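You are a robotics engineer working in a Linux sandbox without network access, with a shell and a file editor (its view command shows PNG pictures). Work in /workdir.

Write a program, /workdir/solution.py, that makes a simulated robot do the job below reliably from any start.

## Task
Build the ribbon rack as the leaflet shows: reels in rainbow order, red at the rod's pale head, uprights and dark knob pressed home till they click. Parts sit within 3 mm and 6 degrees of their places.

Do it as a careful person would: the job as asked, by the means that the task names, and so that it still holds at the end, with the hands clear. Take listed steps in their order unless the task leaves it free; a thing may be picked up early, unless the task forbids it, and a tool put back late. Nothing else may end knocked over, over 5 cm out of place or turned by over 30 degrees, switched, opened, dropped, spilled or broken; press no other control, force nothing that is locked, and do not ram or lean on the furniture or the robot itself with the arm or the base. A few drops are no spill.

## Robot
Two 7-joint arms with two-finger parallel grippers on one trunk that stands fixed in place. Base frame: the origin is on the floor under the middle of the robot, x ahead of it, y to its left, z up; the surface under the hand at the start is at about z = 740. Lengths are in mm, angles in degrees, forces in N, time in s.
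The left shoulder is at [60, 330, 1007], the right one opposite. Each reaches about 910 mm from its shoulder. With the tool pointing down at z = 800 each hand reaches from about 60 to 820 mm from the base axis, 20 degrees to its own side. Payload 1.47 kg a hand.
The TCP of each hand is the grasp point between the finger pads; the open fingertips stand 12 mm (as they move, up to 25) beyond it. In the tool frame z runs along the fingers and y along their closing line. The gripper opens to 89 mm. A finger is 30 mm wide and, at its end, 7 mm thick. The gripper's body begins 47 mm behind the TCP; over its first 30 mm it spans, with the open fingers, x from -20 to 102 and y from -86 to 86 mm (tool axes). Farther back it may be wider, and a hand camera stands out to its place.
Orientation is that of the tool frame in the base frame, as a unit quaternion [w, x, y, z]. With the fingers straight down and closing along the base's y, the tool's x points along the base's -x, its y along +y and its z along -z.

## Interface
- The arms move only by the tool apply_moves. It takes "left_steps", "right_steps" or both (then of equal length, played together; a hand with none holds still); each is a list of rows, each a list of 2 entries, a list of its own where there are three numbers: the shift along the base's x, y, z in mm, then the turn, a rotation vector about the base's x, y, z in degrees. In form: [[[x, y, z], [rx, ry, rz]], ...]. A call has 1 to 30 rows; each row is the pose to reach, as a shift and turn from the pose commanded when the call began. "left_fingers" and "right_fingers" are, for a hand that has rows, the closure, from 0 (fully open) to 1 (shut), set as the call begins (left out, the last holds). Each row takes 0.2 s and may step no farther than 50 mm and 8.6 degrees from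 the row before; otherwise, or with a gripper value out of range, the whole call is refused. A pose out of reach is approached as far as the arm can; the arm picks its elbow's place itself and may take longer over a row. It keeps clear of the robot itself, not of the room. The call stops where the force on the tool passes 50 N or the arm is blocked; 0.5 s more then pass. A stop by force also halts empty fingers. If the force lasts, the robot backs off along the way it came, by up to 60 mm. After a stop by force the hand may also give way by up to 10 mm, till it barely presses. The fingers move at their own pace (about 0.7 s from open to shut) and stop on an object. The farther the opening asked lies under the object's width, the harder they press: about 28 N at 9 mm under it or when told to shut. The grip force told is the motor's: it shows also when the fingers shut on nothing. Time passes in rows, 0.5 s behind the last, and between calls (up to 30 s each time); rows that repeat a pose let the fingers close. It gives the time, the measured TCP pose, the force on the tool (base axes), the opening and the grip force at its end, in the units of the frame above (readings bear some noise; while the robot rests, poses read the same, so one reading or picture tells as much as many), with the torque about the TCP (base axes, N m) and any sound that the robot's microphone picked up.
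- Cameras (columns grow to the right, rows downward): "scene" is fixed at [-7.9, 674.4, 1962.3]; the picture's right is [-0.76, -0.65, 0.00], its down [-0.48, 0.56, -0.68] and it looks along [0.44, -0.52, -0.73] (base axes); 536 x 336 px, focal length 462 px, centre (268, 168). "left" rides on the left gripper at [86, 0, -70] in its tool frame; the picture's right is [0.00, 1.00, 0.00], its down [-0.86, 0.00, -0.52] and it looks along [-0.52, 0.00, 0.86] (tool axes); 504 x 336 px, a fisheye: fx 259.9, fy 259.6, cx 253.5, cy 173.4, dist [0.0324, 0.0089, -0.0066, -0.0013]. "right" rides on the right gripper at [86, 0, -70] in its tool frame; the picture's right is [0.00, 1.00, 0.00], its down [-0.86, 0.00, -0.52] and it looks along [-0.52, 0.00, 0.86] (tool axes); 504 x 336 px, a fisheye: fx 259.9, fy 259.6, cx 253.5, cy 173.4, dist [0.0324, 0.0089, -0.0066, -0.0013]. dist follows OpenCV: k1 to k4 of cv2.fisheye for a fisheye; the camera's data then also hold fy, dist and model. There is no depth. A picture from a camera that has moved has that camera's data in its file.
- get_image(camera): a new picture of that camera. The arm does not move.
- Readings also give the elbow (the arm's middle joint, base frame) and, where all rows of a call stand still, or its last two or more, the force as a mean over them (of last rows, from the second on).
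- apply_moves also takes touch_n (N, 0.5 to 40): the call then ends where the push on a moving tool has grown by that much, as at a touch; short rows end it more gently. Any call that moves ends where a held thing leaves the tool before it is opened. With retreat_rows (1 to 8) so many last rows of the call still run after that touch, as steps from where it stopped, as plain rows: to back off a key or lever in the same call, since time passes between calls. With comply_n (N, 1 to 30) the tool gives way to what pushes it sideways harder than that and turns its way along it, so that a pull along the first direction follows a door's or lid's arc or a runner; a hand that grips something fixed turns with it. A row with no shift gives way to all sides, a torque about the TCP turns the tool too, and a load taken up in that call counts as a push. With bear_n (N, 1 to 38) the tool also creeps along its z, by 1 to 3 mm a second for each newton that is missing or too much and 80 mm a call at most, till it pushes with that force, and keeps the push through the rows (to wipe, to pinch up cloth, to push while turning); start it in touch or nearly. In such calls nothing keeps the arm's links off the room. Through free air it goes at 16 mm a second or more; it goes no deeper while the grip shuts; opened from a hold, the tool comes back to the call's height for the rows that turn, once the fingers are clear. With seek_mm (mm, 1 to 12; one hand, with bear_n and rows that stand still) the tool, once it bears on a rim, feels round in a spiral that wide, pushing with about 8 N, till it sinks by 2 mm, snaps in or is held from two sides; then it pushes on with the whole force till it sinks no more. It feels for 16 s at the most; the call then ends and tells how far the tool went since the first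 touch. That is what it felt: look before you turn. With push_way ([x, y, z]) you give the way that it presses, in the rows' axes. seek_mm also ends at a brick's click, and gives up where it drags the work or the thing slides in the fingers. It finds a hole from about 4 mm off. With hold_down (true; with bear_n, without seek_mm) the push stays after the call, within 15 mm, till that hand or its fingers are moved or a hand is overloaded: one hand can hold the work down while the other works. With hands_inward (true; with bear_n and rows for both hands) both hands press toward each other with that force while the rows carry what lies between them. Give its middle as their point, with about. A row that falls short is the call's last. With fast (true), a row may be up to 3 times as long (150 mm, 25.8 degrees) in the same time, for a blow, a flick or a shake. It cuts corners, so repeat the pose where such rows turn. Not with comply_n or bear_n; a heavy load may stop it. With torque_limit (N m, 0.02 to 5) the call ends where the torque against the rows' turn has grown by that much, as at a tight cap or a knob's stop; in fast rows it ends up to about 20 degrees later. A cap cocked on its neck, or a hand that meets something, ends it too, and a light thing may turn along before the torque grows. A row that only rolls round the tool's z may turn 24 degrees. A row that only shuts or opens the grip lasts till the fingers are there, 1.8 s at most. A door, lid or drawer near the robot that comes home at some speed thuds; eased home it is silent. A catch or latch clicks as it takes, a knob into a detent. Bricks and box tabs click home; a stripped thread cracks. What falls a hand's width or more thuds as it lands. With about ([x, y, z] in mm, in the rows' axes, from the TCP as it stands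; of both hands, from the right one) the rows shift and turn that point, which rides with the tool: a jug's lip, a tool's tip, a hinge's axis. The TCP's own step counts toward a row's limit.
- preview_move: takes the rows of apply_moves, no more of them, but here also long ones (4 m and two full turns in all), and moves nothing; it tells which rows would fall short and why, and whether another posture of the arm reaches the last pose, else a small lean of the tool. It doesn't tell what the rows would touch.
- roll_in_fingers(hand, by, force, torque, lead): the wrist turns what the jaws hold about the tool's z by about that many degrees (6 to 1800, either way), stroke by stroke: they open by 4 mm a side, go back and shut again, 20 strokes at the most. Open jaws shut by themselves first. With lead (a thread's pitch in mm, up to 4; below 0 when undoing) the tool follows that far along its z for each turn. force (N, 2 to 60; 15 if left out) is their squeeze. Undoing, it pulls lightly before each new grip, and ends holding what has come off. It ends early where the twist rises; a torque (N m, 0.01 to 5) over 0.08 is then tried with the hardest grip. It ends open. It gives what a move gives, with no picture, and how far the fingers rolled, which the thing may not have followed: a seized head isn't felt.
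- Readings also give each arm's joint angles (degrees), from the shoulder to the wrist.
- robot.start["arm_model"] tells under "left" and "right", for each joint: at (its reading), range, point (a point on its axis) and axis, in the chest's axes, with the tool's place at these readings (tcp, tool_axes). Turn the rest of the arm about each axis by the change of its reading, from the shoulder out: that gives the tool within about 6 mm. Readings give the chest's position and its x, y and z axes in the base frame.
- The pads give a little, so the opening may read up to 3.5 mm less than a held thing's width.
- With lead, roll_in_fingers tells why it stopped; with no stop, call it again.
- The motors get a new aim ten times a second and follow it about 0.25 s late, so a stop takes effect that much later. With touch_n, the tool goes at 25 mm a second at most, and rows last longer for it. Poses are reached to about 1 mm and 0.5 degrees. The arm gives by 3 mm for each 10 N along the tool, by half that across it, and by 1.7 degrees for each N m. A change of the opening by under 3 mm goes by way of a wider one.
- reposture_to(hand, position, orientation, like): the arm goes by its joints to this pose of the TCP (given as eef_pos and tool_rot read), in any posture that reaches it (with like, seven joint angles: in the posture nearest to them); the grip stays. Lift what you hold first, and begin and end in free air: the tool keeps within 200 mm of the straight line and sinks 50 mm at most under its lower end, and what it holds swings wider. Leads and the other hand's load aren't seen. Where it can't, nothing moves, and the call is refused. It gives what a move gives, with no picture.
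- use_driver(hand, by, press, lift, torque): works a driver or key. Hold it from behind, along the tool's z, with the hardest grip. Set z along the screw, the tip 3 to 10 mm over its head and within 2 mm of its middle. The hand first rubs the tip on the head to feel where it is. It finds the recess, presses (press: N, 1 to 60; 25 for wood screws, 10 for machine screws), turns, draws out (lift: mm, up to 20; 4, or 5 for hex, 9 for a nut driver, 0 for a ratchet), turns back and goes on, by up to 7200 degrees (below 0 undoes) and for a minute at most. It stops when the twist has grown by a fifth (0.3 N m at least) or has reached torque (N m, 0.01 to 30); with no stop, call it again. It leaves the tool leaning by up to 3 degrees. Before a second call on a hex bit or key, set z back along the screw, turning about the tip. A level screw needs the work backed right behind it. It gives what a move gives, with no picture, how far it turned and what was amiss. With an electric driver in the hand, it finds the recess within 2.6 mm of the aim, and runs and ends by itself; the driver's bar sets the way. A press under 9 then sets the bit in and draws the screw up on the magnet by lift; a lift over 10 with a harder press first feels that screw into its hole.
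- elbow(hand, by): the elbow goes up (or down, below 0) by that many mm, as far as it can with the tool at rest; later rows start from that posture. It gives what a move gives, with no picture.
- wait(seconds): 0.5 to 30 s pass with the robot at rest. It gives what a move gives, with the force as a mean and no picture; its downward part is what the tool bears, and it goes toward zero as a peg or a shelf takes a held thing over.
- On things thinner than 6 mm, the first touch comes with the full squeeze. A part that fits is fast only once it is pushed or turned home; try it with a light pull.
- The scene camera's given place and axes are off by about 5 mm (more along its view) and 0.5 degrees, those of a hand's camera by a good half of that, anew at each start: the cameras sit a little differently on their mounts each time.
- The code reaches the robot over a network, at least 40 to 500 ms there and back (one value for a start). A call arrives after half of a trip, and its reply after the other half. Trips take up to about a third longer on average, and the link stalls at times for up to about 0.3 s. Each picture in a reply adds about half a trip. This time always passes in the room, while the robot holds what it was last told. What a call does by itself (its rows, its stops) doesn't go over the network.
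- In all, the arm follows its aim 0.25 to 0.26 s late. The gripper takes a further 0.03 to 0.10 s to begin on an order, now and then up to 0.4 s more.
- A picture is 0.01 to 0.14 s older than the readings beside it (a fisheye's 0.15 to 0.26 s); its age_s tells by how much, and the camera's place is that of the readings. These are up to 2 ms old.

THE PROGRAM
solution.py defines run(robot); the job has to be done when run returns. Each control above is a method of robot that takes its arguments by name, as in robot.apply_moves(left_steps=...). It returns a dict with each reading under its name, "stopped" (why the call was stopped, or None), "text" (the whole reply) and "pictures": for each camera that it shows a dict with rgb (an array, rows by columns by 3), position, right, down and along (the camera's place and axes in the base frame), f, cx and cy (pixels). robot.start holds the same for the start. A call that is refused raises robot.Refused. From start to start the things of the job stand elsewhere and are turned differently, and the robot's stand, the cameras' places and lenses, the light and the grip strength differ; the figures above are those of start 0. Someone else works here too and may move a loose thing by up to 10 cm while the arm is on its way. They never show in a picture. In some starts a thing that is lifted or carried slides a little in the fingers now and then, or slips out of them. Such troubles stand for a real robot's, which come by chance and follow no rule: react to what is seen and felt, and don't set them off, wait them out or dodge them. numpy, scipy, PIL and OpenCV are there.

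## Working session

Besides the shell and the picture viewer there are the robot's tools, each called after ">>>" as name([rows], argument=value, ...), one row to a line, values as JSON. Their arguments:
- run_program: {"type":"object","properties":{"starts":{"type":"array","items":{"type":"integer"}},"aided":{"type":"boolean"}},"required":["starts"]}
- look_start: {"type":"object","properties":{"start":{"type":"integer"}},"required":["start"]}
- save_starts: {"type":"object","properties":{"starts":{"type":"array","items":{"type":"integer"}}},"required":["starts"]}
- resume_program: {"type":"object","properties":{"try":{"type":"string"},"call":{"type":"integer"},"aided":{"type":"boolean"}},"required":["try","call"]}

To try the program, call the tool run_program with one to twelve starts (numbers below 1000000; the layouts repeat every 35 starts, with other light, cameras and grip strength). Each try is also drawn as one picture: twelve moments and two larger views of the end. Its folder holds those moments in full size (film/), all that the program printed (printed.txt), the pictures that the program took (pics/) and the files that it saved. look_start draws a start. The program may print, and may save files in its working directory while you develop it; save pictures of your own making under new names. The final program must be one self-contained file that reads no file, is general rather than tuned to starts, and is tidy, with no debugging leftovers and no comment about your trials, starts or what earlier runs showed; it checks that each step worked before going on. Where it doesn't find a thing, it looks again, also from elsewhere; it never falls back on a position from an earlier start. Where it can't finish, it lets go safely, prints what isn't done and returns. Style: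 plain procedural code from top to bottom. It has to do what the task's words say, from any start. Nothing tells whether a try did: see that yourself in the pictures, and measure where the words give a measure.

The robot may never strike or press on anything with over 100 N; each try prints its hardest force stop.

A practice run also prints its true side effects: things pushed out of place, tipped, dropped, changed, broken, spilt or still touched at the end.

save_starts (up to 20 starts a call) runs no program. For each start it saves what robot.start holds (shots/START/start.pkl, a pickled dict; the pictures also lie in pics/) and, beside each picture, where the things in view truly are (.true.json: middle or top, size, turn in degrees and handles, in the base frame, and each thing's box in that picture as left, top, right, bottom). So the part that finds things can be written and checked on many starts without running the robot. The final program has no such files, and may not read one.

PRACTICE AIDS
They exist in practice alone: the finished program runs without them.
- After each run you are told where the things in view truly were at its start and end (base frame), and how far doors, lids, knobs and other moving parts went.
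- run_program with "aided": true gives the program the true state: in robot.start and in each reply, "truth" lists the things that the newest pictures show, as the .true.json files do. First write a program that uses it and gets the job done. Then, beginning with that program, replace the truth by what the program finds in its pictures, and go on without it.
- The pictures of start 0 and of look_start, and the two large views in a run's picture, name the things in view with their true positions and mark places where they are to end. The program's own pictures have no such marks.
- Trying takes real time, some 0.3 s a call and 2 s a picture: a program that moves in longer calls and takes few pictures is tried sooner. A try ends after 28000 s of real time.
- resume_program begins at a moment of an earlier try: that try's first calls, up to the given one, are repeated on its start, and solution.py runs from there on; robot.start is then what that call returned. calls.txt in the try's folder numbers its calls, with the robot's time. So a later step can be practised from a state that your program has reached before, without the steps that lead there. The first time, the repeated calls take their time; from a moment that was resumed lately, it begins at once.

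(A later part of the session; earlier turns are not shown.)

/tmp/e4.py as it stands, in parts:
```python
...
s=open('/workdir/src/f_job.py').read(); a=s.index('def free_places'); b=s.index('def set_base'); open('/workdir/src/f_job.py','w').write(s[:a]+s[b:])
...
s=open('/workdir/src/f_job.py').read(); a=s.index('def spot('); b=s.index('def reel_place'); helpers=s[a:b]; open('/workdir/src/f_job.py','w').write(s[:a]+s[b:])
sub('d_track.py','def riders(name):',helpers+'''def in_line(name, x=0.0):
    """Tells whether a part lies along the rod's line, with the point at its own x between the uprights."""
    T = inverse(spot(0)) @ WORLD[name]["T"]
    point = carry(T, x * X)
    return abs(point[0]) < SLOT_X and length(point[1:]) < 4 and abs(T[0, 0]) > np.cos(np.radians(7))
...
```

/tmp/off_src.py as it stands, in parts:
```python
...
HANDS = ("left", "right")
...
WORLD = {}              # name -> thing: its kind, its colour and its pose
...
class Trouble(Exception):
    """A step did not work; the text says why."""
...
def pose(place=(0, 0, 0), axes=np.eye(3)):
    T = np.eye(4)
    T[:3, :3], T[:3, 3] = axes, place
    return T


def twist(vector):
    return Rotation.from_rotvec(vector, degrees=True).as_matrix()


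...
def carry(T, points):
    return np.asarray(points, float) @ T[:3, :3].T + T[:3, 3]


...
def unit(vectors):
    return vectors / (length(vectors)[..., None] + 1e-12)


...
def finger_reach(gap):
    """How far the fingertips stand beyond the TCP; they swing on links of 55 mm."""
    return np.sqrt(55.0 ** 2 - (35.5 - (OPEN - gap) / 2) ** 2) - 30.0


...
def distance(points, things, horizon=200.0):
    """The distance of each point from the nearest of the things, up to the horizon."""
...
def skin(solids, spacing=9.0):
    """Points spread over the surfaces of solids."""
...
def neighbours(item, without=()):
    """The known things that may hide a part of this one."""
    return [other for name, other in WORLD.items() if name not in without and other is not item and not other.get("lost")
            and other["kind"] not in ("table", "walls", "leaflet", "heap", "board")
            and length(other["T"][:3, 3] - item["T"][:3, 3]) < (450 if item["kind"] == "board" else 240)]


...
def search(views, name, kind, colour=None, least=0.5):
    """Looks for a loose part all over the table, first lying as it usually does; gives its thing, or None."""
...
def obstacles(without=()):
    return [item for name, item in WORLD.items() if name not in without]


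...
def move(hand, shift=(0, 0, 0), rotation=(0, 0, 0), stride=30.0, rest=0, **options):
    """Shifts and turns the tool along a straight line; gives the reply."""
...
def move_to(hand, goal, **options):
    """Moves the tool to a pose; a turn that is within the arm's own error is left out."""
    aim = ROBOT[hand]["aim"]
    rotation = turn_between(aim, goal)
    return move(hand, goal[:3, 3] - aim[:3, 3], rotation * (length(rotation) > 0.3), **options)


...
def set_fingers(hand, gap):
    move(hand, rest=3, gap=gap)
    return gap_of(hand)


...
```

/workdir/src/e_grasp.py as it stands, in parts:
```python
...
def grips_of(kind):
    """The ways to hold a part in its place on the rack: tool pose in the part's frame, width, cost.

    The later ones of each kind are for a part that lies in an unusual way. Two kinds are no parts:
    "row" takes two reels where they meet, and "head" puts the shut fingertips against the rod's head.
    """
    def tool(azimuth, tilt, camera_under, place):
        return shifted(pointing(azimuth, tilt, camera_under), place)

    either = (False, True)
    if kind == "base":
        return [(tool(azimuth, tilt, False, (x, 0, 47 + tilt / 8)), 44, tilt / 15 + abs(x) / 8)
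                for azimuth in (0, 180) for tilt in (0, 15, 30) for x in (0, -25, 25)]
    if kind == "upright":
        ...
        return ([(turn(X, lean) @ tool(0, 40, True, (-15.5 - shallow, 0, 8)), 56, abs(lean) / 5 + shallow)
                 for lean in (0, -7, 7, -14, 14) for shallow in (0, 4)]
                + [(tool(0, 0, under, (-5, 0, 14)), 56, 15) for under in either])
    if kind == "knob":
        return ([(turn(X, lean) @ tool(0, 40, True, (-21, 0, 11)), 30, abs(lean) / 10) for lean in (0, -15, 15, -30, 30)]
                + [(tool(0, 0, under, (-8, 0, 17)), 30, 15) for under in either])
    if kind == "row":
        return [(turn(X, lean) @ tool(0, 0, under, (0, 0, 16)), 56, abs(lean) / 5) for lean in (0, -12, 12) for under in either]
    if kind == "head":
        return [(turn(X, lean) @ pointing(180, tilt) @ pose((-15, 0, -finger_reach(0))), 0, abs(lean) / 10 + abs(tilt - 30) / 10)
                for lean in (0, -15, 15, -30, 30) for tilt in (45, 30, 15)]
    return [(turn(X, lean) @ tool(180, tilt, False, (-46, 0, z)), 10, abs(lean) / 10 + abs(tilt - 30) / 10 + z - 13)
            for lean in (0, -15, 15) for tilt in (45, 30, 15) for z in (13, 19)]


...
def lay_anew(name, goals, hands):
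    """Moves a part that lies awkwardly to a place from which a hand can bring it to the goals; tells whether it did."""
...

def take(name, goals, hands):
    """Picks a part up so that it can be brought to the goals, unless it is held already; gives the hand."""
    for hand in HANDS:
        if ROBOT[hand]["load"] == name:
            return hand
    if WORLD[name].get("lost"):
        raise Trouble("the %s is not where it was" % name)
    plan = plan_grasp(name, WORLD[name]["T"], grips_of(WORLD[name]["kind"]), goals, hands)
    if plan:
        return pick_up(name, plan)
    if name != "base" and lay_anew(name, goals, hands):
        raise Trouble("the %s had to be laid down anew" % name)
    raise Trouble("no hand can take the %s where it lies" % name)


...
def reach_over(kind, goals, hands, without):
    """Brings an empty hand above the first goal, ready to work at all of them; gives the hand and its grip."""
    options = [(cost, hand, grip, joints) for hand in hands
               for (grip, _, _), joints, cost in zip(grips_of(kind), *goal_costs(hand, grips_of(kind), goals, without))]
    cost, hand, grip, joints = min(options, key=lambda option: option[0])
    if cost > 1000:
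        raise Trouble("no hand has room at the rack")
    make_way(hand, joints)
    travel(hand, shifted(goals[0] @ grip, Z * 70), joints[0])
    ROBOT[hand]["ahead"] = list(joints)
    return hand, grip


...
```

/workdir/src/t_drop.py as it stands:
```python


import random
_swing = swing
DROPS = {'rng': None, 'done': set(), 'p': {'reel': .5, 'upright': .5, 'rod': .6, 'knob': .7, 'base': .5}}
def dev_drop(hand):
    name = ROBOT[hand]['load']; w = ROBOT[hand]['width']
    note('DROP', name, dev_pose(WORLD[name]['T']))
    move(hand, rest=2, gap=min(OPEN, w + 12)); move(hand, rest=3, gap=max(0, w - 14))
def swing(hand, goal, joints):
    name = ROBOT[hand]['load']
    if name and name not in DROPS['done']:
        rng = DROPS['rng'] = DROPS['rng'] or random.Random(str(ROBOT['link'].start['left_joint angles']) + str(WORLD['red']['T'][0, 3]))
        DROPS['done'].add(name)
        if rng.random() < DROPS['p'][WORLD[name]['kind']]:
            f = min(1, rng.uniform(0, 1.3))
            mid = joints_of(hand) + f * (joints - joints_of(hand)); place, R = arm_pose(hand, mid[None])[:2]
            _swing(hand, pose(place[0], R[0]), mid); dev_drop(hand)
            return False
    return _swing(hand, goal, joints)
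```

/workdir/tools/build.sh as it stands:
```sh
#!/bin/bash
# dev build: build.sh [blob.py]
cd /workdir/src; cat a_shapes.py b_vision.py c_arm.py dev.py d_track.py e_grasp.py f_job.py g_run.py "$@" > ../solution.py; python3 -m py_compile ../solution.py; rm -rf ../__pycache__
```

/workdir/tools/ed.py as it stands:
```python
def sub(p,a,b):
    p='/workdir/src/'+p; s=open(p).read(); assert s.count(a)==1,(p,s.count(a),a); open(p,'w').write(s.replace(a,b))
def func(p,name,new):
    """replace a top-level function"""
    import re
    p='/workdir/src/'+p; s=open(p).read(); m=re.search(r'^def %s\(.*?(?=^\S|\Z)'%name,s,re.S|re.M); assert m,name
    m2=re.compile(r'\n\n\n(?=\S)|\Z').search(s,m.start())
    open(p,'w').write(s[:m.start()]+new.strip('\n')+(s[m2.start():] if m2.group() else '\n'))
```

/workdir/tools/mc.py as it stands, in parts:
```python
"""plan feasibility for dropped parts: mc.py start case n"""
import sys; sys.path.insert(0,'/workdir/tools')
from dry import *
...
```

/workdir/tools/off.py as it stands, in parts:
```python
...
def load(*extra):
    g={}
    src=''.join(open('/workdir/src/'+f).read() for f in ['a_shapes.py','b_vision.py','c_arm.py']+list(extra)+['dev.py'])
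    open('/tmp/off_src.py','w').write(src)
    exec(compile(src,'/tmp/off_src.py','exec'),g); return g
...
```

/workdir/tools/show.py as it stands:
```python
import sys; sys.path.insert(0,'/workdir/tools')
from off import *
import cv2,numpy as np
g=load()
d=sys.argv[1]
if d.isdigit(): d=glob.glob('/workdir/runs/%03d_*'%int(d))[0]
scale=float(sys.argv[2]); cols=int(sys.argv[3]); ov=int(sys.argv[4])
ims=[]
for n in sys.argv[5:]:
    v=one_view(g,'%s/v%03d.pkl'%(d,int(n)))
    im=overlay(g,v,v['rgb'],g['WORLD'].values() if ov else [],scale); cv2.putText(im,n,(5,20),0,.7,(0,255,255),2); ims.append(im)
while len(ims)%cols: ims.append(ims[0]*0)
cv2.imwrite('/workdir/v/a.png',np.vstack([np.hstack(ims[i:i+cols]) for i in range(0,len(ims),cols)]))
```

```bash
cd /workdir; cat > /tmp/e5.py <<'EOF'
import sys; sys.path.insert(0,'/workdir/tools')
from ed import *
sub('e_grasp.py','''    The later ones of each kind are for a part that lies in an unusual way. Two kinds are no parts:
    "row" takes two reels where they meet, and "head" puts the shut fingertips against the rod's head.
''','''    The later ones of each kind are for a part that lies in an unusual way. Three kinds are no parts: "row" takes
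    two reels where they meet; "head" puts the shut fingertips against the rod's head, and "top" on top of a point.
''')
sub('e_grasp.py','''    if kind == "head":
''','''    if kind == "top":
        return [(tool(azimuth, 0, False, Z * finger_reach(0)), 0, 0) for azimuth in range(0, 360, 30)]
    if kind == "head":
''')
sub('e_grasp.py','''def take(name, goals, hands):''','''def drag_clear(name):
    """Shut fingertips, pressed on top of a part, draw it away from its neighbours."""
    points = carry(WORLD[name]["T"], skin(WORLD[name]["solids"], 5))
    top = points[points[:, 2] > points[:, 2].max() - 3].mean(0)
    others, inward = obstacles([name, "board", "table"]), unit(np.r_[(560, 50) - top[:2], 0])
    way = max((twist(Z * angle) @ X for angle in range(0, 360, 15)),
              key=lambda way: 10 * way @ inward + sum(distance(points + far * way, others, 40.0).min() for far in (10, 25, 50)))
    hand, tips = reach_over("top", [pose(top), pose(top + 50 * way)], HANDS, [name])
    set_fingers(hand, 0)
    move_to(hand, pose(top + 8 * Z) @ tips, touch_n=4)
    move(hand, rest=6, bear_n=5)
    move(hand, 50 * way, stride=5, bear_n=5)
    move(hand, Z * 70)


def take(name, goals, hands):''')
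sub('e_grasp.py','''    if name != "base" and lay_anew(name, goals, hands):
        raise Trouble("the %s had to be laid down anew" % name)
    raise Trouble("no hand can take the %s where it lies" % name)
''','''    if name != "base" and not lay_anew(name, goals, hands):
        drag_clear(name)
    raise Trouble("no hand could take the %s where it lay" % name)
''')
sub('e_grasp.py','''"no hand has room at the rack"''','''"no hand has room for the work"''')
EOF
python3 /tmp/e5.py; tools/build.sh t_drop.py; cat > tools/drops.py <<'EOF'
"""summary of the drops in a run"""
import sys,glob,re,pickle,numpy as np
NAME={'knob':'walnut end knob','rod':'ribbon rod','base':'ribbon rack base'}
for d in sorted(glob.glob('/workdir/runs/%03d_*'%int(sys.argv[1]))):
    L=open(d+'/log.txt').read().split('\n'); print('==',d.split('/')[-1],open(d+'/printed.txt').read().strip().split('\n')[-1][-70:])
    vs={int(f[-7:-4]) if f[-8]=='v' else int(f[-8:-4]):f for f in glob.glob(d+'/v*.pkl')}
    cur=None
    for l in L:
        m=re.match(r'\[(\d+)\] (.*)',l)
        if not m: continue
        n,t=int(m.group(1)),m.group(2)
        if t.startswith('DROP'):
            if cur: print('  ',cur)
            cur='[%d] %s:'%(n,re.match(r'DROP (.*?) \[',t).group(1))
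        elif t.startswith('== saved') or t.startswith('END'):
            if cur: print('  ',cur)
            cur=None
        elif t.startswith('TROUBLE') and 'left the fingers' not in t: cur=(cur or '[%d]'%n)+' !'+re.sub(r'TROUBLE .*? (the|no) ','',t,1)[:46]+';'
        elif t.startswith('inspected') and cur:
            name=re.match(r'inspected (.*?) \[',t).group(1); p=np.array(re.search(r'\[(.*?)\]',t).group(1).split(),float); x,z=[np.array(eval(a)) for a in re.findall(r'[xz](\[.*?\])',t)]
            c=p+(-16.5*z if 'upright' in name else -89.25*x if name=='rod' else 0)
            tr=pickle.load(open(vs[max(k for k in vs if k<=n)],'rb'))['truth']; want=NAME.get(name,'walnut upright' if 'upright' in name else name+' ribbon reel')
            e=[np.linalg.norm(np.array(a['centre'])-c) for a in tr if a['name']==want]
            cur+=' @%s(%.0f,%.0f,%.0f up%.2f err%s)'%('' if name in cur[:18] else name,*c,x[2],'%.1f'%min(e) if e else '?')
        elif t.startswith('fit ') and cur and int(re.search(r'q [\d.]+ (\d+)',t).group(1))>11: cur+=' q'+re.search(r'q ([\d.]+)',t).group(1)
EOF
```

```text
(no output)
```

>>> run_program(starts=[43,56,57,58,59,60], aided=true)

```text
start 43: the program ran to its end; ended at 1377 s after 627 calls; force stops 0; side effects: none; picture: runs/020_start43/film.png
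truly, at the start (base frame, mm): ribbon rack base middle [663.0, 50.0, 769.0], turned -90.0 degrees; ribbon rod middle [552.0, 261.0, 774.0], turned 0.0 degrees; red ribbon reel middle [592.0, -231.0, 761.0], turned -50.0 degrees; orange ribbon reel middle [538.0, 10.0, 761.0], turned -90.0 degrees; yellow ribbon reel middle [723.0, -150.0, 761.0], turned -90.0 degrees; green ribbon reel middle [444.0, -153.0, 758.0], turned -148.0 degrees; blue ribbon reel middle [718.0, -272.0, 761.0], turned 27.0 degrees; purple ribbon reel middle [607.0, -136.0, 761.0], turned 118.0 degrees; walnut upright middle [723.0, 328.0, 790.0], turned -90.0 degrees; walnut upright middle [723.0, 272.0, 790.0], turned -90.0 degrees; walnut end knob middle [496.0, -62.0, 758.0], turned -173.0 degrees; rod cradle middle [553.0, 270.0, 762.0], turned -90.0 degrees; grey project board middle [623.0, 50.0, 744.0], turned -90.0 degrees
truly, at the end (base frame, mm): ribbon rack base middle [664.0, 56.0, 769.0], turned -90.0 degrees; ribbon rod middle [664.0, 59.0, 808.0], turned 0.0 degrees; red ribbon reel middle [664.0, 121.0, 808.0], turned 0.0 degrees; orange ribbon reel middle [664.0, 96.0, 808.0], turned 180.0 degrees; yellow ribbon reel middle [664.0, 68.0, 808.0], turned 180.0 degrees; green ribbon reel middle [664.0, 43.0, 808.0], turned 0.0 degrees; blue ribbon reel middle [664.0, 15.0, 808.0], turned 180.0 degrees; purple ribbon reel middle [664.0, -10.0, 808.0], turned 1.0 degrees; walnut upright middle [665.0, 141.0, 792.0], turned -90.0 degrees; walnut upright middle [664.0, -29.0, 792.0], turned -89.0 degrees; walnut end knob middle [664.0, -45.0, 809.0], turned 180.0 degrees; rod cradle middle [552.0, 270.0, 762.0], turned -90.0 degrees; pink baby t-shirt middle [677.0, -446.0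, 773.0]
Trouble with the upright 1: the upright 1 left the fingers
Trouble with the upright 1: no hand could take the upright 1 where it lay
Trouble with the upright 1: no hand could take the upright 1 where it lay
Trouble with the upright 1: no hand could take the upright 1 where it lay
Trouble with the red: the red left the fingers
Trouble with the orange: the orange left the fingers
Trouble with the blue: the blue left the fingers
Trouble with the purple: the purple left the fingers
The ribbon rack is built.

start 56: the program ran to its end; ended at 1065 s after 492 calls; force stops 0; side effects: none; picture: runs/020_start56/film.png
truly, at the start (base frame, mm): ribbon rack base middle [663.0, 50.0, 769.0], turned -90.0 degrees; ribbon rod middle [552.0, 261.0, 774.0], turned 0.0 degrees; red ribbon reel middle [608.0, -287.0, 761.0], turned 136.0 degrees; orange ribbon reel middle [447.0, -24.0, 758.0], turned 178.0 degrees; yellow ribbon reel middle [682.0, -150.0, 761.0], turned 137.0 degrees; green ribbon reel middle [444.0, -203.0, 758.0], turned -172.0 degrees; blue ribbon reel middle [806.0, -350.0, 752.0], turned 71.0 degrees; purple ribbon reel middle [583.0, -173.0, 761.0], turned 25.0 degrees; walnut upright middle [723.0, 328.0, 790.0], turned -90.0 degrees; walnut upright middle [723.0, 272.0, 790.0], turned -90.0 degrees; walnut end knob middle [556.0, -51.0, 758.0], turned -65.0 degrees; rod cradle middle [553.0, 270.0, 762.0], turned -90.0 degrees; grey project board middle [623.0, 50.0, 744.0], turned -90.0 degrees
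truly, at the end (base frame, mm): ribbon rack base middle [666.0, 57.0, 769.0], turned -90.0 degrees; ribbon rod middle [666.0, 61.0, 808.0], turned 0.0 degrees; red ribbon reel middle [666.0, 122.0, 808.0], turned 0.0 degrees; orange ribbon reel middle [666.0, 97.0, 808.0], turned -180.0 degrees; yellow ribbon reel middle [666.0, 72.0, 808.0], turned 0.0 degrees; green ribbon reel middle [666.0, 46.0, 808.0], turned -180.0 degrees; blue ribbon reel middle [666.0, 18.0, 808.0], turned 0.0 degrees; purple ribbon reel middle [665.0, -7.0, 808.0], turned 0.0 degrees; walnut upright middle [665.0, 142.0, 792.0], turned -90.0 degrees; walnut upright middle [666.0, -28.0, 792.0], turned -90.0 degrees; walnut end knob middle [666.0, -44.0, 808.0], turned 0.0 degrees; rod cradle middle [552.0, 270.0, 762.0], turned -90.0 degrees; pink baby t-shirt middle [677.0, -446.0, 773.0]
Trouble with the upright 2: the upright 2 left the fingers
Trouble with the red: the red left the fingers
Trouble with the orange: the orange left the fingers
Trouble with the yellow: the yellow left the fingers
The ribbon rack is built.

start 57: the program ran to its end; ended at 1348 s after 568 calls; force stops 0; side effects: none; picture: runs/020_start57/film.png
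truly, at the start (base frame, mm): ribbon rack base middle [705.0, 33.0, 769.0], turned -93.0 degrees; ribbon rod middle [552.0, 261.0, 774.0], turned 0.0 degrees; red ribbon reel middle [584.0, -288.0, 761.0], turned 74.0 degrees; orange ribbon reel middle [560.0, 12.0, 761.0], turned -3.0 degrees; yellow ribbon reel middle [723.0, -150.0, 761.0], turned -90.0 degrees; green ribbon reel middle [453.0, -212.0, 759.0], turned -92.0 degrees; blue ribbon reel middle [758.0, -232.0, 761.0], turned -36.0 degrees; purple ribbon reel middle [580.0, -172.0, 761.0], turned 105.0 degrees; walnut upright middle [723.0, 328.0, 790.0], turned -90.0 degrees; walnut upright middle [723.0, 272.0, 790.0], turned -90.0 degrees; walnut end knob middle [466.0, -62.0, 758.0], turned 46.0 degrees; rod cradle middle [553.0, 270.0, 762.0], turned -90.0 degrees; grey project board middle [623.0, 50.0, 744.0], turned -90.0 degrees
truly, at the end (base frame, mm): ribbon rack base middle [707.0, 38.0, 769.0], turned -94.0 degrees; ribbon rod middle [707.0, 42.0, 808.0], turned 176.0 degrees; red ribbon reel middle [711.0, 103.0, 808.0], turned 176.0 degrees; orange ribbon reel middle [709.0, 78.0, 808.0], turned -4.0 degrees; yellow ribbon reel middle [708.0, 53.0, 808.0], turned 177.0 degrees; green ribbon reel middle [706.0, 24.0, 808.0], turned 176.0 degrees; blue ribbon reel middle [705.0, -1.0, 808.0], turned 176.0 degrees; purple ribbon reel middle [703.0, -26.0, 808.0], turned -4.0 degrees; walnut upright middle [712.0, 122.0, 792.0], turned -93.0 degrees; walnut upright middle [702.0, -47.0, 792.0], turned -94.0 degrees; walnut end knob middle [701.0, -63.0, 808.0], turned -4.0 degrees; rod cradle middle [551.0, 270.0, 762.0], turned -90.0 degrees; pink baby t-shirt middle [677.0, -446.0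, 773.0]
Trouble with the red: the red reel did not go down into the trough
Trouble with the red: the red cannot be made out in the fingers
Trouble with the orange: the orange left the fingers
Trouble with the green: the green left the fingers
Trouble with the blue: the blue left the fingers
Trouble with the rod: the rod left the fingers
The ribbon rack is built.

start 58: the program ran to its end; ended at 1057 s after 527 calls; force stops 0; side effects: none; picture: runs/020_start58/film.png
truly, at the start (base frame, mm): ribbon rack base middle [663.0, 50.0, 769.0], turned -90.0 degrees; ribbon rod middle [552.0, 261.0, 774.0], turned 0.0 degrees; red ribbon reel middle [626.0, -225.0, 761.0], turned -91.0 degrees; orange ribbon reel middle [538.0, 10.0, 761.0], turned -90.0 degrees; yellow ribbon reel middle [723.0, -150.0, 761.0], turned -90.0 degrees; green ribbon reel middle [501.0, -159.0, 761.0], turned 179.0 degrees; blue ribbon reel middle [772.0, -228.0, 761.0], turned -97.0 degrees; purple ribbon reel middle [625.0, -120.0, 761.0], turned 52.0 degrees; walnut upright middle [723.0, 328.0, 790.0], turned -90.0 degrees; walnut upright middle [723.0, 272.0, 790.0], turned -90.0 degrees; walnut end knob middle [432.0, 76.0, 749.0], turned 72.0 degrees; rod cradle middle [553.0, 270.0, 762.0], turned -90.0 degrees; grey project board middle [623.0, 50.0, 744.0], turned -90.0 degrees
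truly, at the end (base frame, mm): ribbon rack base middle [665.0, 56.0, 769.0], turned -90.0 degrees; ribbon rod middle [665.0, 60.0, 808.0], turned 0.0 degrees; red ribbon reel middle [665.0, 123.0, 808.0], turned -180.0 degrees; orange ribbon reel middle [665.0, 95.0, 808.0], turned -180.0 degrees; yellow ribbon reel middle [666.0, 68.0, 808.0], turned 0.0 degrees; green ribbon reel middle [666.0, 43.0, 808.0], turned -180.0 degrees; blue ribbon reel middle [666.0, 17.0, 808.0], turned -180.0 degrees; purple ribbon reel middle [666.0, -8.0, 808.0], turned 0.0 degrees; walnut upright middle [665.0, 141.0, 792.0], turned -90.0 degrees; walnut upright middle [666.0, -29.0, 792.0], turned -90.0 degrees; walnut end knob middle [666.0, -44.0, 808.0], turned 0.0 degrees; rod cradle middle [552.0, 270.0, 762.0], turned -90.0 degrees; pink baby t-shirt middle [677.0, -447.0, 773.0]
Trouble with the upright 2: the upright 2 left the fingers
Trouble with the upright 2: no hand could take the upright 2 where it lay
Trouble with the red: the red left the fingers
Trouble with the orange: the orange left the fingers
Trouble with the green: the green left the fingers
The ribbon rack is built.

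start 59: the program ran to its end; ended at 1164 s after 564 calls; force stops 0; side effects: none; picture: runs/020_start59/film.png
truly, at the start (base frame, mm): ribbon rack base middle [648.0, -2.0, 769.0], turned -99.0 degrees; ribbon rod middle [552.0, 211.0, 774.0], turned 0.0 degrees; red ribbon reel middle [669.0, -272.0, 761.0], turned -34.0 degrees; orange ribbon reel middle [457.0, -50.0, 760.0], turned -44.0 degrees; yellow ribbon reel middle [709.0, -173.0, 761.0], turned -157.0 degrees; green ribbon reel middle [514.0, -197.0, 761.0], turned -138.0 degrees; blue ribbon reel middle [767.0, -299.0, 761.0], turned -159.0 degrees; purple ribbon reel middle [628.0, -190.0, 761.0], turned -90.0 degrees; walnut upright middle [723.0, 278.0, 790.0], turned -90.0 degrees; walnut upright middle [723.0, 222.0, 790.0], turned -90.0 degrees; walnut end knob middle [535.0, -105.0, 758.0], turned -120.0 degrees; rod cradle middle [553.0, 220.0, 762.0], turned -90.0 degrees; grey project board middle [623.0, 0.0, 744.0], turned -90.0 degrees; upright holder middle [723.0, 250.0, 758.0], turned -90.0 degrees
truly, at the end (base frame, mm): ribbon rack base middle [651.0, 0.0, 769.0], turned -99.0 degrees; ribbon rod middle [651.0, 4.0, 808.0], turned -9.0 degrees; red ribbon reel middle [661.0, 65.0, 808.0], turned 171.0 degrees; orange ribbon reel middle [657.0, 39.0, 808.0], turned -9.0 degrees; yellow ribbon reel middle [653.0, 14.0, 808.0], turned 171.0 degrees; green ribbon reel middle [649.0, -14.0, 808.0], turned 171.0 degrees; blue ribbon reel middle [645.0, -38.0, 808.0], turned 171.0 degrees; purple ribbon reel middle [641.0, -63.0, 808.0], turned -9.0 degrees; walnut upright middle [664.0, 84.0, 792.0], turned 81.0 degrees; walnut upright middle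 [637.0, -84.0, 792.0], turned -99.0 degrees; walnut end knob middle [635.0, -99.0, 808.0], turned 171.0 degrees; rod cradle middle [552.0, 220.0, 762.0], turned -90.0 degrees; pink baby t-shirt middle [677.0, -496.0, 773.0]; yellow baby t-shirt middle [676.0, 505.0, 772.0]
Trouble with the upright 2: the upright 2 left the fingers
Trouble with the orange: the orange left the fingers
Trouble with the yellow: the yellow left the fingers
Trouble with the yellow: the yellow is not where it was
Trouble with the blue: the blue left the fingers
Trouble with the blue: no hand could take the blue where it lay
The ribbon rack is built.

start 60: the program ran to its end; ended at 1349 s after 681 calls; force stops 0; side effects: none; picture: runs/020_start60/film.png
truly, at the start (base frame, mm): ribbon rack base middle [685.0, 108.0, 769.0], turned 80.0 degrees; ribbon rod middle [552.0, 261.0, 774.0], turned 0.0 degrees; red ribbon reel middle [578.0, -240.0, 761.0], turned 75.0 degrees; orange ribbon reel middle [456.0, -12.0, 760.0], turned 72.0 degrees; yellow ribbon reel middle [747.0, -154.0, 761.0], turned 74.0 degrees; green ribbon reel middle [485.0, -189.0, 761.0], turned 146.0 degrees; blue ribbon reel middle [733.0, -315.0, 761.0], turned -14.0 degrees; purple ribbon reel middle [599.0, -150.0, 761.0], turned 168.0 degrees; walnut upright middle [723.0, 328.0, 790.0], turned -90.0 degrees; walnut upright middle [723.0, 272.0, 790.0], turned -90.0 degrees; walnut end knob middle [452.0, -107.0, 754.0], turned 68.0 degrees; rod cradle middle [553.0, 270.0, 762.0], turned -90.0 degrees; grey project board middle [623.0, 50.0, 744.0], turned -90.0 degrees
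truly, at the end (base frame, mm): ribbon rack base middle [689.0, 114.0, 769.0], turned 81.0 degrees; ribbon rod middle [689.0, 118.0, 808.0], turned -9.0 degrees; red ribbon reel middle [699.0, 179.0, 808.0], turned -9.0 degrees; orange ribbon reel middle [695.0, 155.0, 808.0], turned -9.0 degrees; yellow ribbon reel middle [691.0, 128.0, 808.0], turned 171.0 degrees; green ribbon reel middle [687.0, 103.0, 808.0], turned 171.0 degrees; blue ribbon reel middle [682.0, 75.0, 808.0], turned -9.0 degrees; purple ribbon reel middle [678.0, 51.0, 808.0], turned 171.0 degrees; walnut upright middle [702.0, 198.0, 792.0], turned 81.0 degrees; walnut upright middle [675.0, 30.0, 792.0], turned -99.0 degrees; walnut end knob middle [673.0, 14.0, 808.0], turned 171.0 degrees; rod cradle middle [552.0, 270.0, 762.0], turned -90.0 degrees; pink baby t-shirt middle [677.0, -446.0, 773.0]
Trouble with the upright 2: the upright 2 left the fingers
Trouble with the upright 2: the upright 2 lies badly in the fingers
Trouble with the upright 2: the upright 2 left the fingers
Trouble with the red: the red left the fingers
Trouble with the yellow: the yellow left the fingers
Trouble with the purple: the purple left the fingers
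Trouble with the rod: the rod did not go all the way through
Trouble with the knob: the knob is not where it was
Trouble with the knob: the knob is not where it was
The ribbon rack is built.
```

```bash
cd /workdir; python3 tools/drops.py 20; grep -A22 'saved s03' runs/020_start57/log.txt | cut -c1-170
```

```text
== 020_start43 The ribbon rack is built.
   [70] upright 1: q0.56 @(589,14,784 up-0.02 err6.5) !hand could take the upright 1 where it lay; q0.84 @(573,58,754 up-1.00 err1.8) !hand could take the upright 1 where it lay; q0.85 @(575,81,754 up-1.00 err1.4) !hand could take the upright 1 where it lay; @(546,92,755 up-1.00 err1.4)
   [223] red: @(591,-221,762 up-1.00 err1.0)
   [284] orange: @(530,-3,761 up-1.00 err1.1)
   [402] blue: @(593,-89,775 up-0.83 err1.3)
   [461] purple: @(606,-145,761 up-1.00 err1.5)
== 020_start56 The ribbon rack is built.
   [42] upright 2: q0.28 q0.69 @(701,230,786 up-0.01 err1.7)
   [141] red: @(605,-265,762 up-1.00 err1.3)
   [196] orange: @(406,-4,752 up-1.00 err0.9)
   [256] yellow: @(700,-135,761 up-1.00 err0.9)
== 020_start57 The ribbon rack is built.
   [115] !red reel did not go down into the trough; q0.40 !red cannot be made out in the fingers; @(600,-303,776 up0.03 err1.2)
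   [189] orange: @(551,25,762 up-1.00 err1.3)
   [281] green: @(518,-189,762 up-1.00 err1.4)
   [346] blue: @(634,-115,761 up-1.00 err0.9)
   [429] rod: q0.71 @(552,262,774 up-0.01 err1.0)
== 020_start58 The ribbon rack is built.
   [43] upright 2: q0.59 @(579,226,765 up-0.82 err4.4) !hand could take the upright 2 where it lay; q0.81 @(620,243,754 up-1.00 err0.7)
   [155] red: @(582,-154,762 up-1.00 err1.1)
   [212] orange: @(528,24,761 up-1.00 err0.8)
   [298] green: @(477,-72,761 up-1.00 err1.2)
== 020_start59 The ribbon rack is built.
   [42] upright 2: q0.74 @(644,218,769 up-0.01 err1.5)
   [150] orange: @(457,-55,761 up-0.95 err0.9)
   [214] yellow: q0.59 @(699,-42,774 up-0.87 err1.3) !yellow is not where it was; q0.91 @(699,-42,775 up-0.81 err1.0)
   [325] blue: q0.77 @(683,-171,777 up0.02 err1.6) !hand could take the blue where it lay; @(523,41,761 up-1.00 err0.7)
== 020_start60 The ribbon rack is built.
   [42] upright 2: q0.75 @(650,308,754 up1.00 err1.5) !upright 2 lies badly in the fingers; q0.73 @(651,308,754 up1.00 err1.5) q0.85 @(547,71,754 up1.00 err0.7)
   [206] red: @(576,-214,762 up-1.00 err1.3)
   [298] yellow: @(658,-40,762 up-1.00 err1.8)
   [428] purple: @(569,2,762 up-1.00 err1.0)
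   [518] !rod did not go all the way through;
   [545] !knob is not where it was; q0.68 @(453,-107,753 up-0.94 err1.4) !knob is not where it was; q0.67 @(453,-107,754 up-0.95 err1.3)
[84] == saved s03
[84] plan red 9.6 right 56
[90] fit red q 0.92 1 by [-0.93 -0.05 -0.42] [ 0. -0.  0.]
[93] closed F[ 1.3 -0.5  0.1] T[0.   0.03 0.02] gap 54.7 [ 0.92 -0.64  0.09]
[101] fit base q 0.80 1 by [-0.16 -0.17  0.72] [-0.    0.   -0.02]
[101] fit red q 0.89 1 by [-0.28  1.7  -0.58] [-0.08  0.01 -0.  ]
[101] reels [] []
[104] press 8 red [14.73 -0.7  77.83] rot[-0.1 -0.3  0.2] F[-1.7 -0.6  8.3] T[-0.02  0.19  0.02] gap 55.3
[109] press 8 red [11.53 -0.7  77.83] rot[-0.1 -0.3  0.2] F[-1.8 -1.5  8.5] T[-0.02  0.21  0.01] gap 55.3
[114] press 8 red [17.23 -1.24 77.75] rot[-0.1 -0.1 -0.4] F[-0.9 -0.9  8. ] T[-0.01  0.15  0.04] gap 55.3
[115] TROUBLE red the red reel did not go down into the trough
[120] fit holder q 0.87 1 by [ 0.13 -0.21 -0.45] [-0.01 -0.02 -0.12]
[120] fit cradle q 0.64 1 by [ 1.28 -0.29 -0.37] [ 0.   -0.03  0.12]
[120] fit base q 0.80 1 by [-0.01  0.19 -0.01] [-0.02 -0.15  0.03]
[120] fit orange q 0.87 1 by [0.31 0.02 0.04] [-0.05 -0.02  0.  ]
[120] fit green q 0.87 1 by [-0.85  0.43 -0.61] [-0.02 -0.01 -0.01]
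[120] fit purple q 0.89 1 by [-0.32  0.01 -0.22] [-0.07 -0.01  0.  ]
[120] fit knob q 0.72 1 by [ 1.22 -0.55  0.05] [-0.01  0.01  0.  ]
[120] fit rod q 0.71 1 by [-1.7  -0.86 -0.26] [-0.01  0.    0.2 ]
[125] fit base q 0.78 1 by [ 0.08 -0.13 -0.  ] [ 0.   -0.   -0.01]
[125] fit red q 0.40 25 by [  0.06  -2.9  -17.43] [ 1.92 -0.12  0.01]
[125] TROUBLE red the red cannot be made out in the fingers
[133] press 8 red [-327.78  100.88   19.14] rot[-34.1  85.7  33.6] F[-2.5  0.4  8. ] T[-0.22 -0.14 -0.06] gap 55.3/workdir/tools/drops.py:18: DeprecationWarning: 'count' is passed as positional argument
  elif t.startswith('TROUBLE') and 'left the fingers' not in t: cur=(cur or '[%d]'%n)+' !'+re.sub(r'TROUBLE .*? (the|no) ','',t,1)[:46]+';'
```

```bash
cd /workdir; sed -i 's/,t,1)\[:46\]/,t,count=1)[:46]/' tools/drops.py; grep -A60 'saved s11' runs/020_start60/log.txt | grep -E 'knob' | cut -c1-170; grep -B14 'TROUBLE rod' runs/020_start60/log.txt | grep -v 'fit base'| cut -c1-170;  grep ' knob \[' runs/020_start60/log.txt | head -1; cp runs/020_start57/v12[45].pkl runs/020_start60/ 2>/dev/null; ls runs/020_start60/v5[4-9]*; python3 tools/show.py runs/020_start60 1.6 2 1 124 125 545 $(grep 'TROUBLE knob' runs/020_start60/log.txt | tail -1 | cut -c2-4)
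```

```text
[541] plan knob 13.4 right 30
[545] fit knob q 0.47 1 by [0.22 0.02 0.33] [0. 0. 0.]
[545] TROUBLE knob the knob is not where it was
[554] found again knob [ 453.2 -107.5  753.3] x[0.413, -0.016, -0.91] z[0.911, 0.0, 0.413]
[554] inspect knob [[454.0, -108.0, 753.0], [456.0, -104.0, 746.0], [696.0, 216.0, 786.0], [454.0, -107.0, 753.0]]
[567] fit knob q 0.68 14 by [ 453.23 -107.21  753.43] [ 0.06 70.67 -0.08]
[567] inspected knob [ 453.2 -107.2  753.4] x[0.331, -0.0, -0.944] z[0.944, -0.002, 0.331]
[567] plan knob 13.5 right 30
[571] fit knob q 0.49 1 by [ 0.27  0.21 -0.37] [ 0. -0.  0.]
[571] TROUBLE knob the knob is not where it was
[579] found again knob [ 453.4 -107.   754.3] x[0.404, -0.004, -0.915] z[0.915, -0.0, 0.404]
[579] inspect knob [[454.0, -107.0, 754.0], [456.0, -104.0, 746.0], [552.0, 320.0, 802.0], [454.0, -107.0, 753.0]]
[592] fit knob q 0.67 14 by [ 453.34 -106.95  753.84] [ 8.78 72.   -6.19]
[592] inspected knob [ 453.3 -107.   753.8] x[0.306, 0.003, -0.952] z[0.938, -0.174, 0.301]
[592] plan knob 13.5 right 30
[596] fit knob q 0.53 1 by [-0.21 -0.49  1.17] [ 0.   -0.01  0.  ]
[606] fit knob q 0.66 1 by [ 0.66 -0.12 -1.38] [ 3.61 -0.63  0.04]
[615] press 14 knob [-92.04  -4.59  58.81] rot[-0.1  3.1 -1.3] F[ 0.2 -0.6  0.6] T[-0.06  0.02 -0.02] gap 29.9
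[677] fit knob q 0.67 1 by [ 0.35  0.64 -0.59] [ 0.3  -0.05  0.31]
[677] knob [-100.81   -0.24   58.91] rot[-0.  -0.3  0.3]
[486] fit rod q 0.81 1 by [-1.01 -1.86  2.97] [ 0.05  0.03 -0.01]
[490] fit rod q 0.72 1 by [0.14 0.75 0.34] [ 0.35 -0.07  0.16]
[498] thread rod [239.2   -0.69  60.06] rot[ 0.1  0.2 -0.1] F[-0.6  0.5 -1.4] T[0.04 0.02 0.  ] gap 9.6
[499] thread rod [202.87   0.17  59.49] rot[ 0.1  0.2 -0.1] F[0.3 0.2 0.1] T[ 0.05  0.02 -0.01] gap 9.6
[500] thread rod [188.11  -0.26  59.69] rot[ 0.1  0.2 -0.1] F[-0.1  0.5 -0.5] T[ 0.04 -0.03  0.  ] gap 9.6
[501] thread rod [178.1    0.84  59.64] rot[0.2 0.1 0. ] F[ 1.1  0.7 -0.8] T[ 0.03 -0.05  0.02] gap 9.6
[503] == saved s10
[508] fit rod q 0.69 5 by [ 0.89  0.82 -0.1 ] [-0.02  0.    0.03]
[518] fit rod q 0.59 5 by [-0.01  0.16 -0.38] [-0.01  0.    0.01]
[518] pushed to 94.76050731561864 rod [94.79  0.04 59.12] rot[-0.  0.  0.]
[518] TROUBLE rod the rod did not go all the way through
[31] knob [ 453.3 -106.9  754. ] x[0.422, -0.006, -0.906] z[0.907, 0.0, 0.422]
runs/020_start60/v540.pkl
runs/020_start60/v545.pkl
runs/020_start60/v553.pkl
runs/020_start60/v554.pkl
runs/020_start60/v558.pkl
runs/020_start60/v561.pkl
runs/020_start60/v564.pkl
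runs/020_start60/v567.pkl
runs/020_start60/v571.pkl
runs/020_start60/v578.pkl
runs/020_start60/v579.pkl
runs/020_start60/v583.pkl
runs/020_start60/v586.pkl
runs/020_start60/v589.pkl
runs/020_start60/v592.pkl
runs/020_start60/v596.pkl
```

View /workdir/v/a.png

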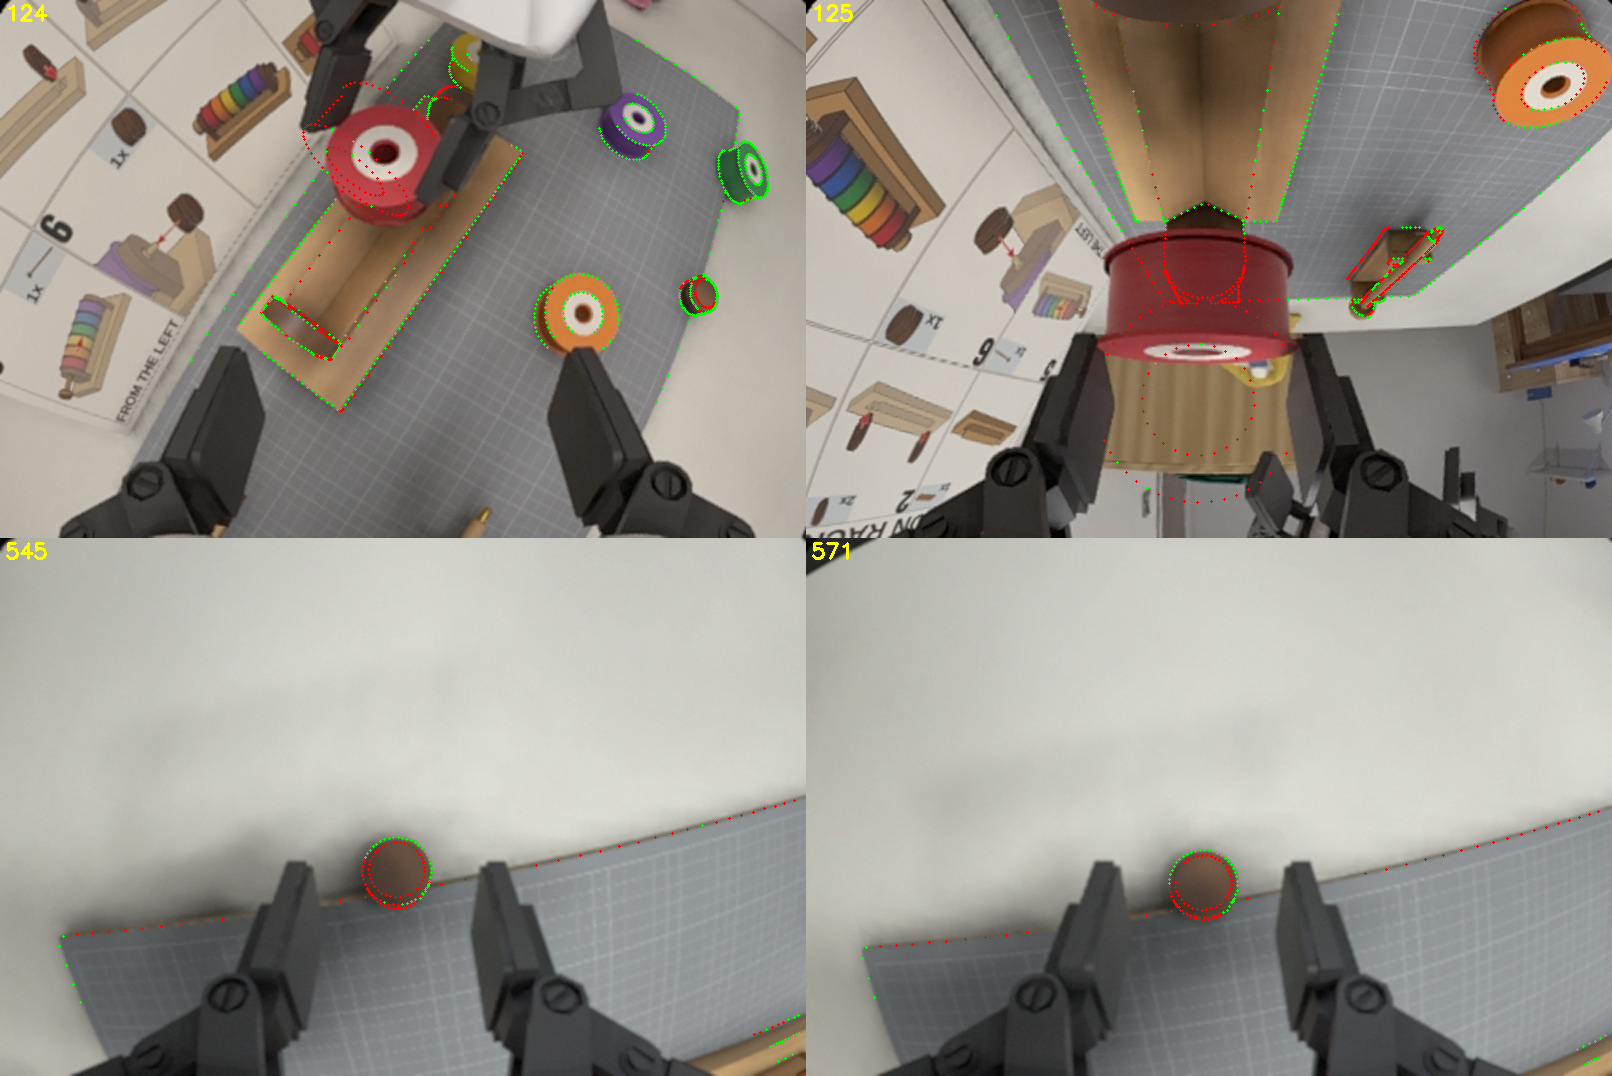

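```bash
cd /workdir; rm runs/020_start60/v12[45].pkl; cat > tools/qdist.py <<'EOF'
import sys,glob,re,numpy as np,collections
D=collections.defaultdict(list)
for d in sorted(glob.glob('/workdir/runs/%s_*'%sys.argv[1])):
    L=open(d+'/log.txt').read().split('\n'); step=''; held=name=None
    for i,l in enumerate(L):
        m=re.match(r'\[\d+\] plan (.*?) [\d.]+ ',l)
        if m: name=m.group(1)
        if ' closed ' in l: held=name
        if 'saved' in l: held=None; step=l[-3:]
        m=re.match(r'\[(\d+)\] fit (.*?) q ([\d.]+) (\d+) by',l)
        if m:
            k=m.group(2).split()[0]; k='reel' if k in 'red orange yellow green blue purple' else k
            c='pre' if ' plan ' in L[i-1] else 'held' if m.group(2)==held and 'fit base' in L[i-1] else 'check' if step=='s13' else 'other'
            D[k,c].append(float(m.group(3)))
        m=re.match(r'\[\d+\] reels \[.*?\] \[(.+?)\]',l)
        if m: D['row',step if step in('s12','s13') else 'set'].append(min(map(float,m.group(1).split())))
for k in sorted(D): v=np.sort(D[k]); print(k,len(v),v[:7],'median %.2f'%np.median(v))
EOF
python3 tools/qdist.py '01[89]'; grep -A70 'DROP upright' runs/020_start60/log.txt | grep -E 'upright' | cut -c1-190 | head -22; grep -E 'inspected upright' runs/020_start43/log.txt runs/020_start58/log.txt | cut -c1-150
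```

```text
('base', 'check') 26 [0.73 0.75 0.77 0.77 0.77 0.78 0.79] median 0.81
('base', 'other') 414 [0.24 0.69 0.7  0.71 0.72 0.72 0.72] median 0.84
('base', 'pre') 6 [0.25 0.8  0.81 0.84 0.85 0.91] median 0.82
('cradle', 'check') 5 [0.67 0.68 0.68 0.68 0.76] median 0.68
('cradle', 'other') 24 [0.65 0.67 0.67 0.69 0.69 0.7  0.7 ] median 0.71
('holder', 'check') 5 [0.77 0.78 0.79 0.79 0.81] median 0.79
('holder', 'other') 24 [0.78 0.78 0.79 0.81 0.83 0.83 0.84] median 0.85
('knob', 'check') 26 [0.67 0.67 0.69 0.69 0.69 0.7  0.7 ] median 0.73
('knob', 'held') 21 [0.64 0.68 0.68 0.68 0.69 0.7  0.7 ] median 0.71
('knob', 'other') 24 [0.67 0.68 0.7  0.7  0.71 0.71 0.71] median 0.72
('knob', 'pre') 21 [0.7  0.72 0.73 0.74 0.79 0.79 0.81] median 0.83
('reel', 'held') 134 [0.74 0.75 0.76 0.76 0.77 0.77 0.78] median 0.87
('reel', 'other') 139 [0.71 0.72 0.72 0.74 0.74 0.74 0.74] median 0.81
('reel', 'pre') 133 [0.89 0.89 0.9  0.9  0.91 0.91 0.91] median 0.92
('rod', 'check') 15 [0.54 0.56 0.56 0.57 0.58 0.59 0.6 ] median 0.60
('rod', 'held') 42 [0.63 0.64 0.65 0.66 0.66 0.66 0.67] median 0.73
('rod', 'other') 56 [0.33 0.37 0.55 0.55 0.56 0.57 0.57] median 0.67
('rod', 'pre') 23 [0.4  0.45 0.63 0.66 0.67 0.67 0.69] median 0.70
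('row', 's12') 63 [0.68 0.69 0.7  0.7  0.7  0.71 0.71] median 0.74
('row', 's13') 26 [0.72 0.72 0.73 0.73 0.73 0.74 0.74] median 0.76
('row', 'set') 112 [0.59 0.61 0.61 0.61 0.61 0.62 0.62] median 0.73
('upright', 'check') 52 [0.58 0.64 0.65 0.65 0.65 0.67 0.68] median 0.72
('upright', 'other') 90 [0.66 0.66 0.67 0.68 0.68 0.68 0.69] median 0.75
('upright', 'pre') 44 [0.68 0.71 0.73 0.73 0.74 0.75 0.75] median 0.81
[42] DROP upright 2 [716.7 273.9 904.1] x[0.061, 0.998, -0.001] z[0.001, 0.001, 1.0]
[44] TROUBLE upright 2 the upright 2 left the fingers
[51] fit upright 1 q 0.78 1 by [ 0.39 -0.26  0.3 ] [ 0.   -0.01 -0.01]
[51] found again upright 2 [633.9 308.8 752. ] x[0.028, 0.007, -1.0] z[-0.997, 0.07, -0.027]
[51] inspect upright 2 [[650.0, 308.0, 752.0], [664.0, 312.0, 746.0], [648.0, 296.0, 826.0], [717.0, 272.0, 888.0]]
[64] fit upright 2 q 0.75 14 by [633.6  308.35 754.55] [ -2.7  -86.77  -1.77]
[64] inspected upright 2 [633.6 308.4 754.5] x[0.056, 0.009, 0.998] z[-0.997, 0.05, 0.056]
[64] plan upright 2 61.0 left 42
[68] fit upright 2 q 0.66 1 by [ 0.08 -0.38  1.96] [-0.   -0.01  0.01]
[79] fit upright 2 q 0.73 1 by [-0.12 -1.5   0.35] [ 3.93 -0.7   0.01]
[79] TROUBLE upright 2 the upright 2 lies badly in the fingers
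[85] press 8 upright 2 [187.69  86.25   7.86] rot[-62.3 -69.7 -64.9] F[-5.1 -0.6  8.5] T[ 0.01  0.02 -0.03] gap 41.9
[94] fit upright 1 q 0.79 1 by [0.08 0.29 0.05] [-0.05 -0.01 -0.06]
[94] found again upright 2 [634.2 309.6 751.3] x[0.037, 0.01, -0.999] z[-0.997, 0.067, -0.037]
[94] inspect upright 2 [[651.0, 309.0, 752.0], [664.0, 312.0, 746.0], [650.0, 307.0, 755.0]]
[107] fit upright 2 q 0.73 15 by [634.11 308.94 754.01] [ -3.95 -88.41  -0.79]
[107] inspected upright 2 [634.1 308.9 754. ] x[0.028, 0.034, 0.999] z[-0.998, 0.053, 0.026]
[107] plan upright 2 1000.0 None None
[107] plan upright 2 51.0 left 42
[107] plan upright 2 6.7 left 42
[111] fit upright 2 q 0.78 1 by [ 0.39 -0.1   0.23] [ 0.02  0.01 -0.05]
[120] press 8 upright 2 [-64.09 147.61  21.2 ] rot[-61.8 -73.5 -62.1] F[1.2 0.3 1. ] T[0.01 0.04 0.  ] gap 28.1
runs/020_start43/log.txt:[93] inspected upright 1 [597.3  12.9 769.8] x[0.046, 0.999, -0.017] z[0.521, -0.038, -0.853]
runs/020_start43/log.txt:[120] inspected upright 1 [579.8  43.5 754.3] x[-0.002, 0.005, -1.0] z[0.435, -0.9, -0.006]
runs/020_start43/log.txt:[147] inspected upright 1 [582.2  65.8 754.1] x[-0.007, 0.001, -1.0] z[0.441, -0.897, -0.004]
runs/020_start43/log.txt:[185] inspected upright 1 [530.   92.3 755. ] x[-0.01, 0.007, -1.0] z[-1.0, -0.0, 0.01]
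runs/020_start58/log.txt:[65] inspected upright 2 [571.9 240.9 765.8] x[-0.535, -0.22, -0.816] z[-0.409, 0.912, 0.022]
runs/020_start58/log.txt:[92] inspected upright 2 [613.6 258.5 754.5] x[-0.014, -0.001, -1.0] z[-0.399, 0.917, 0.005]
```

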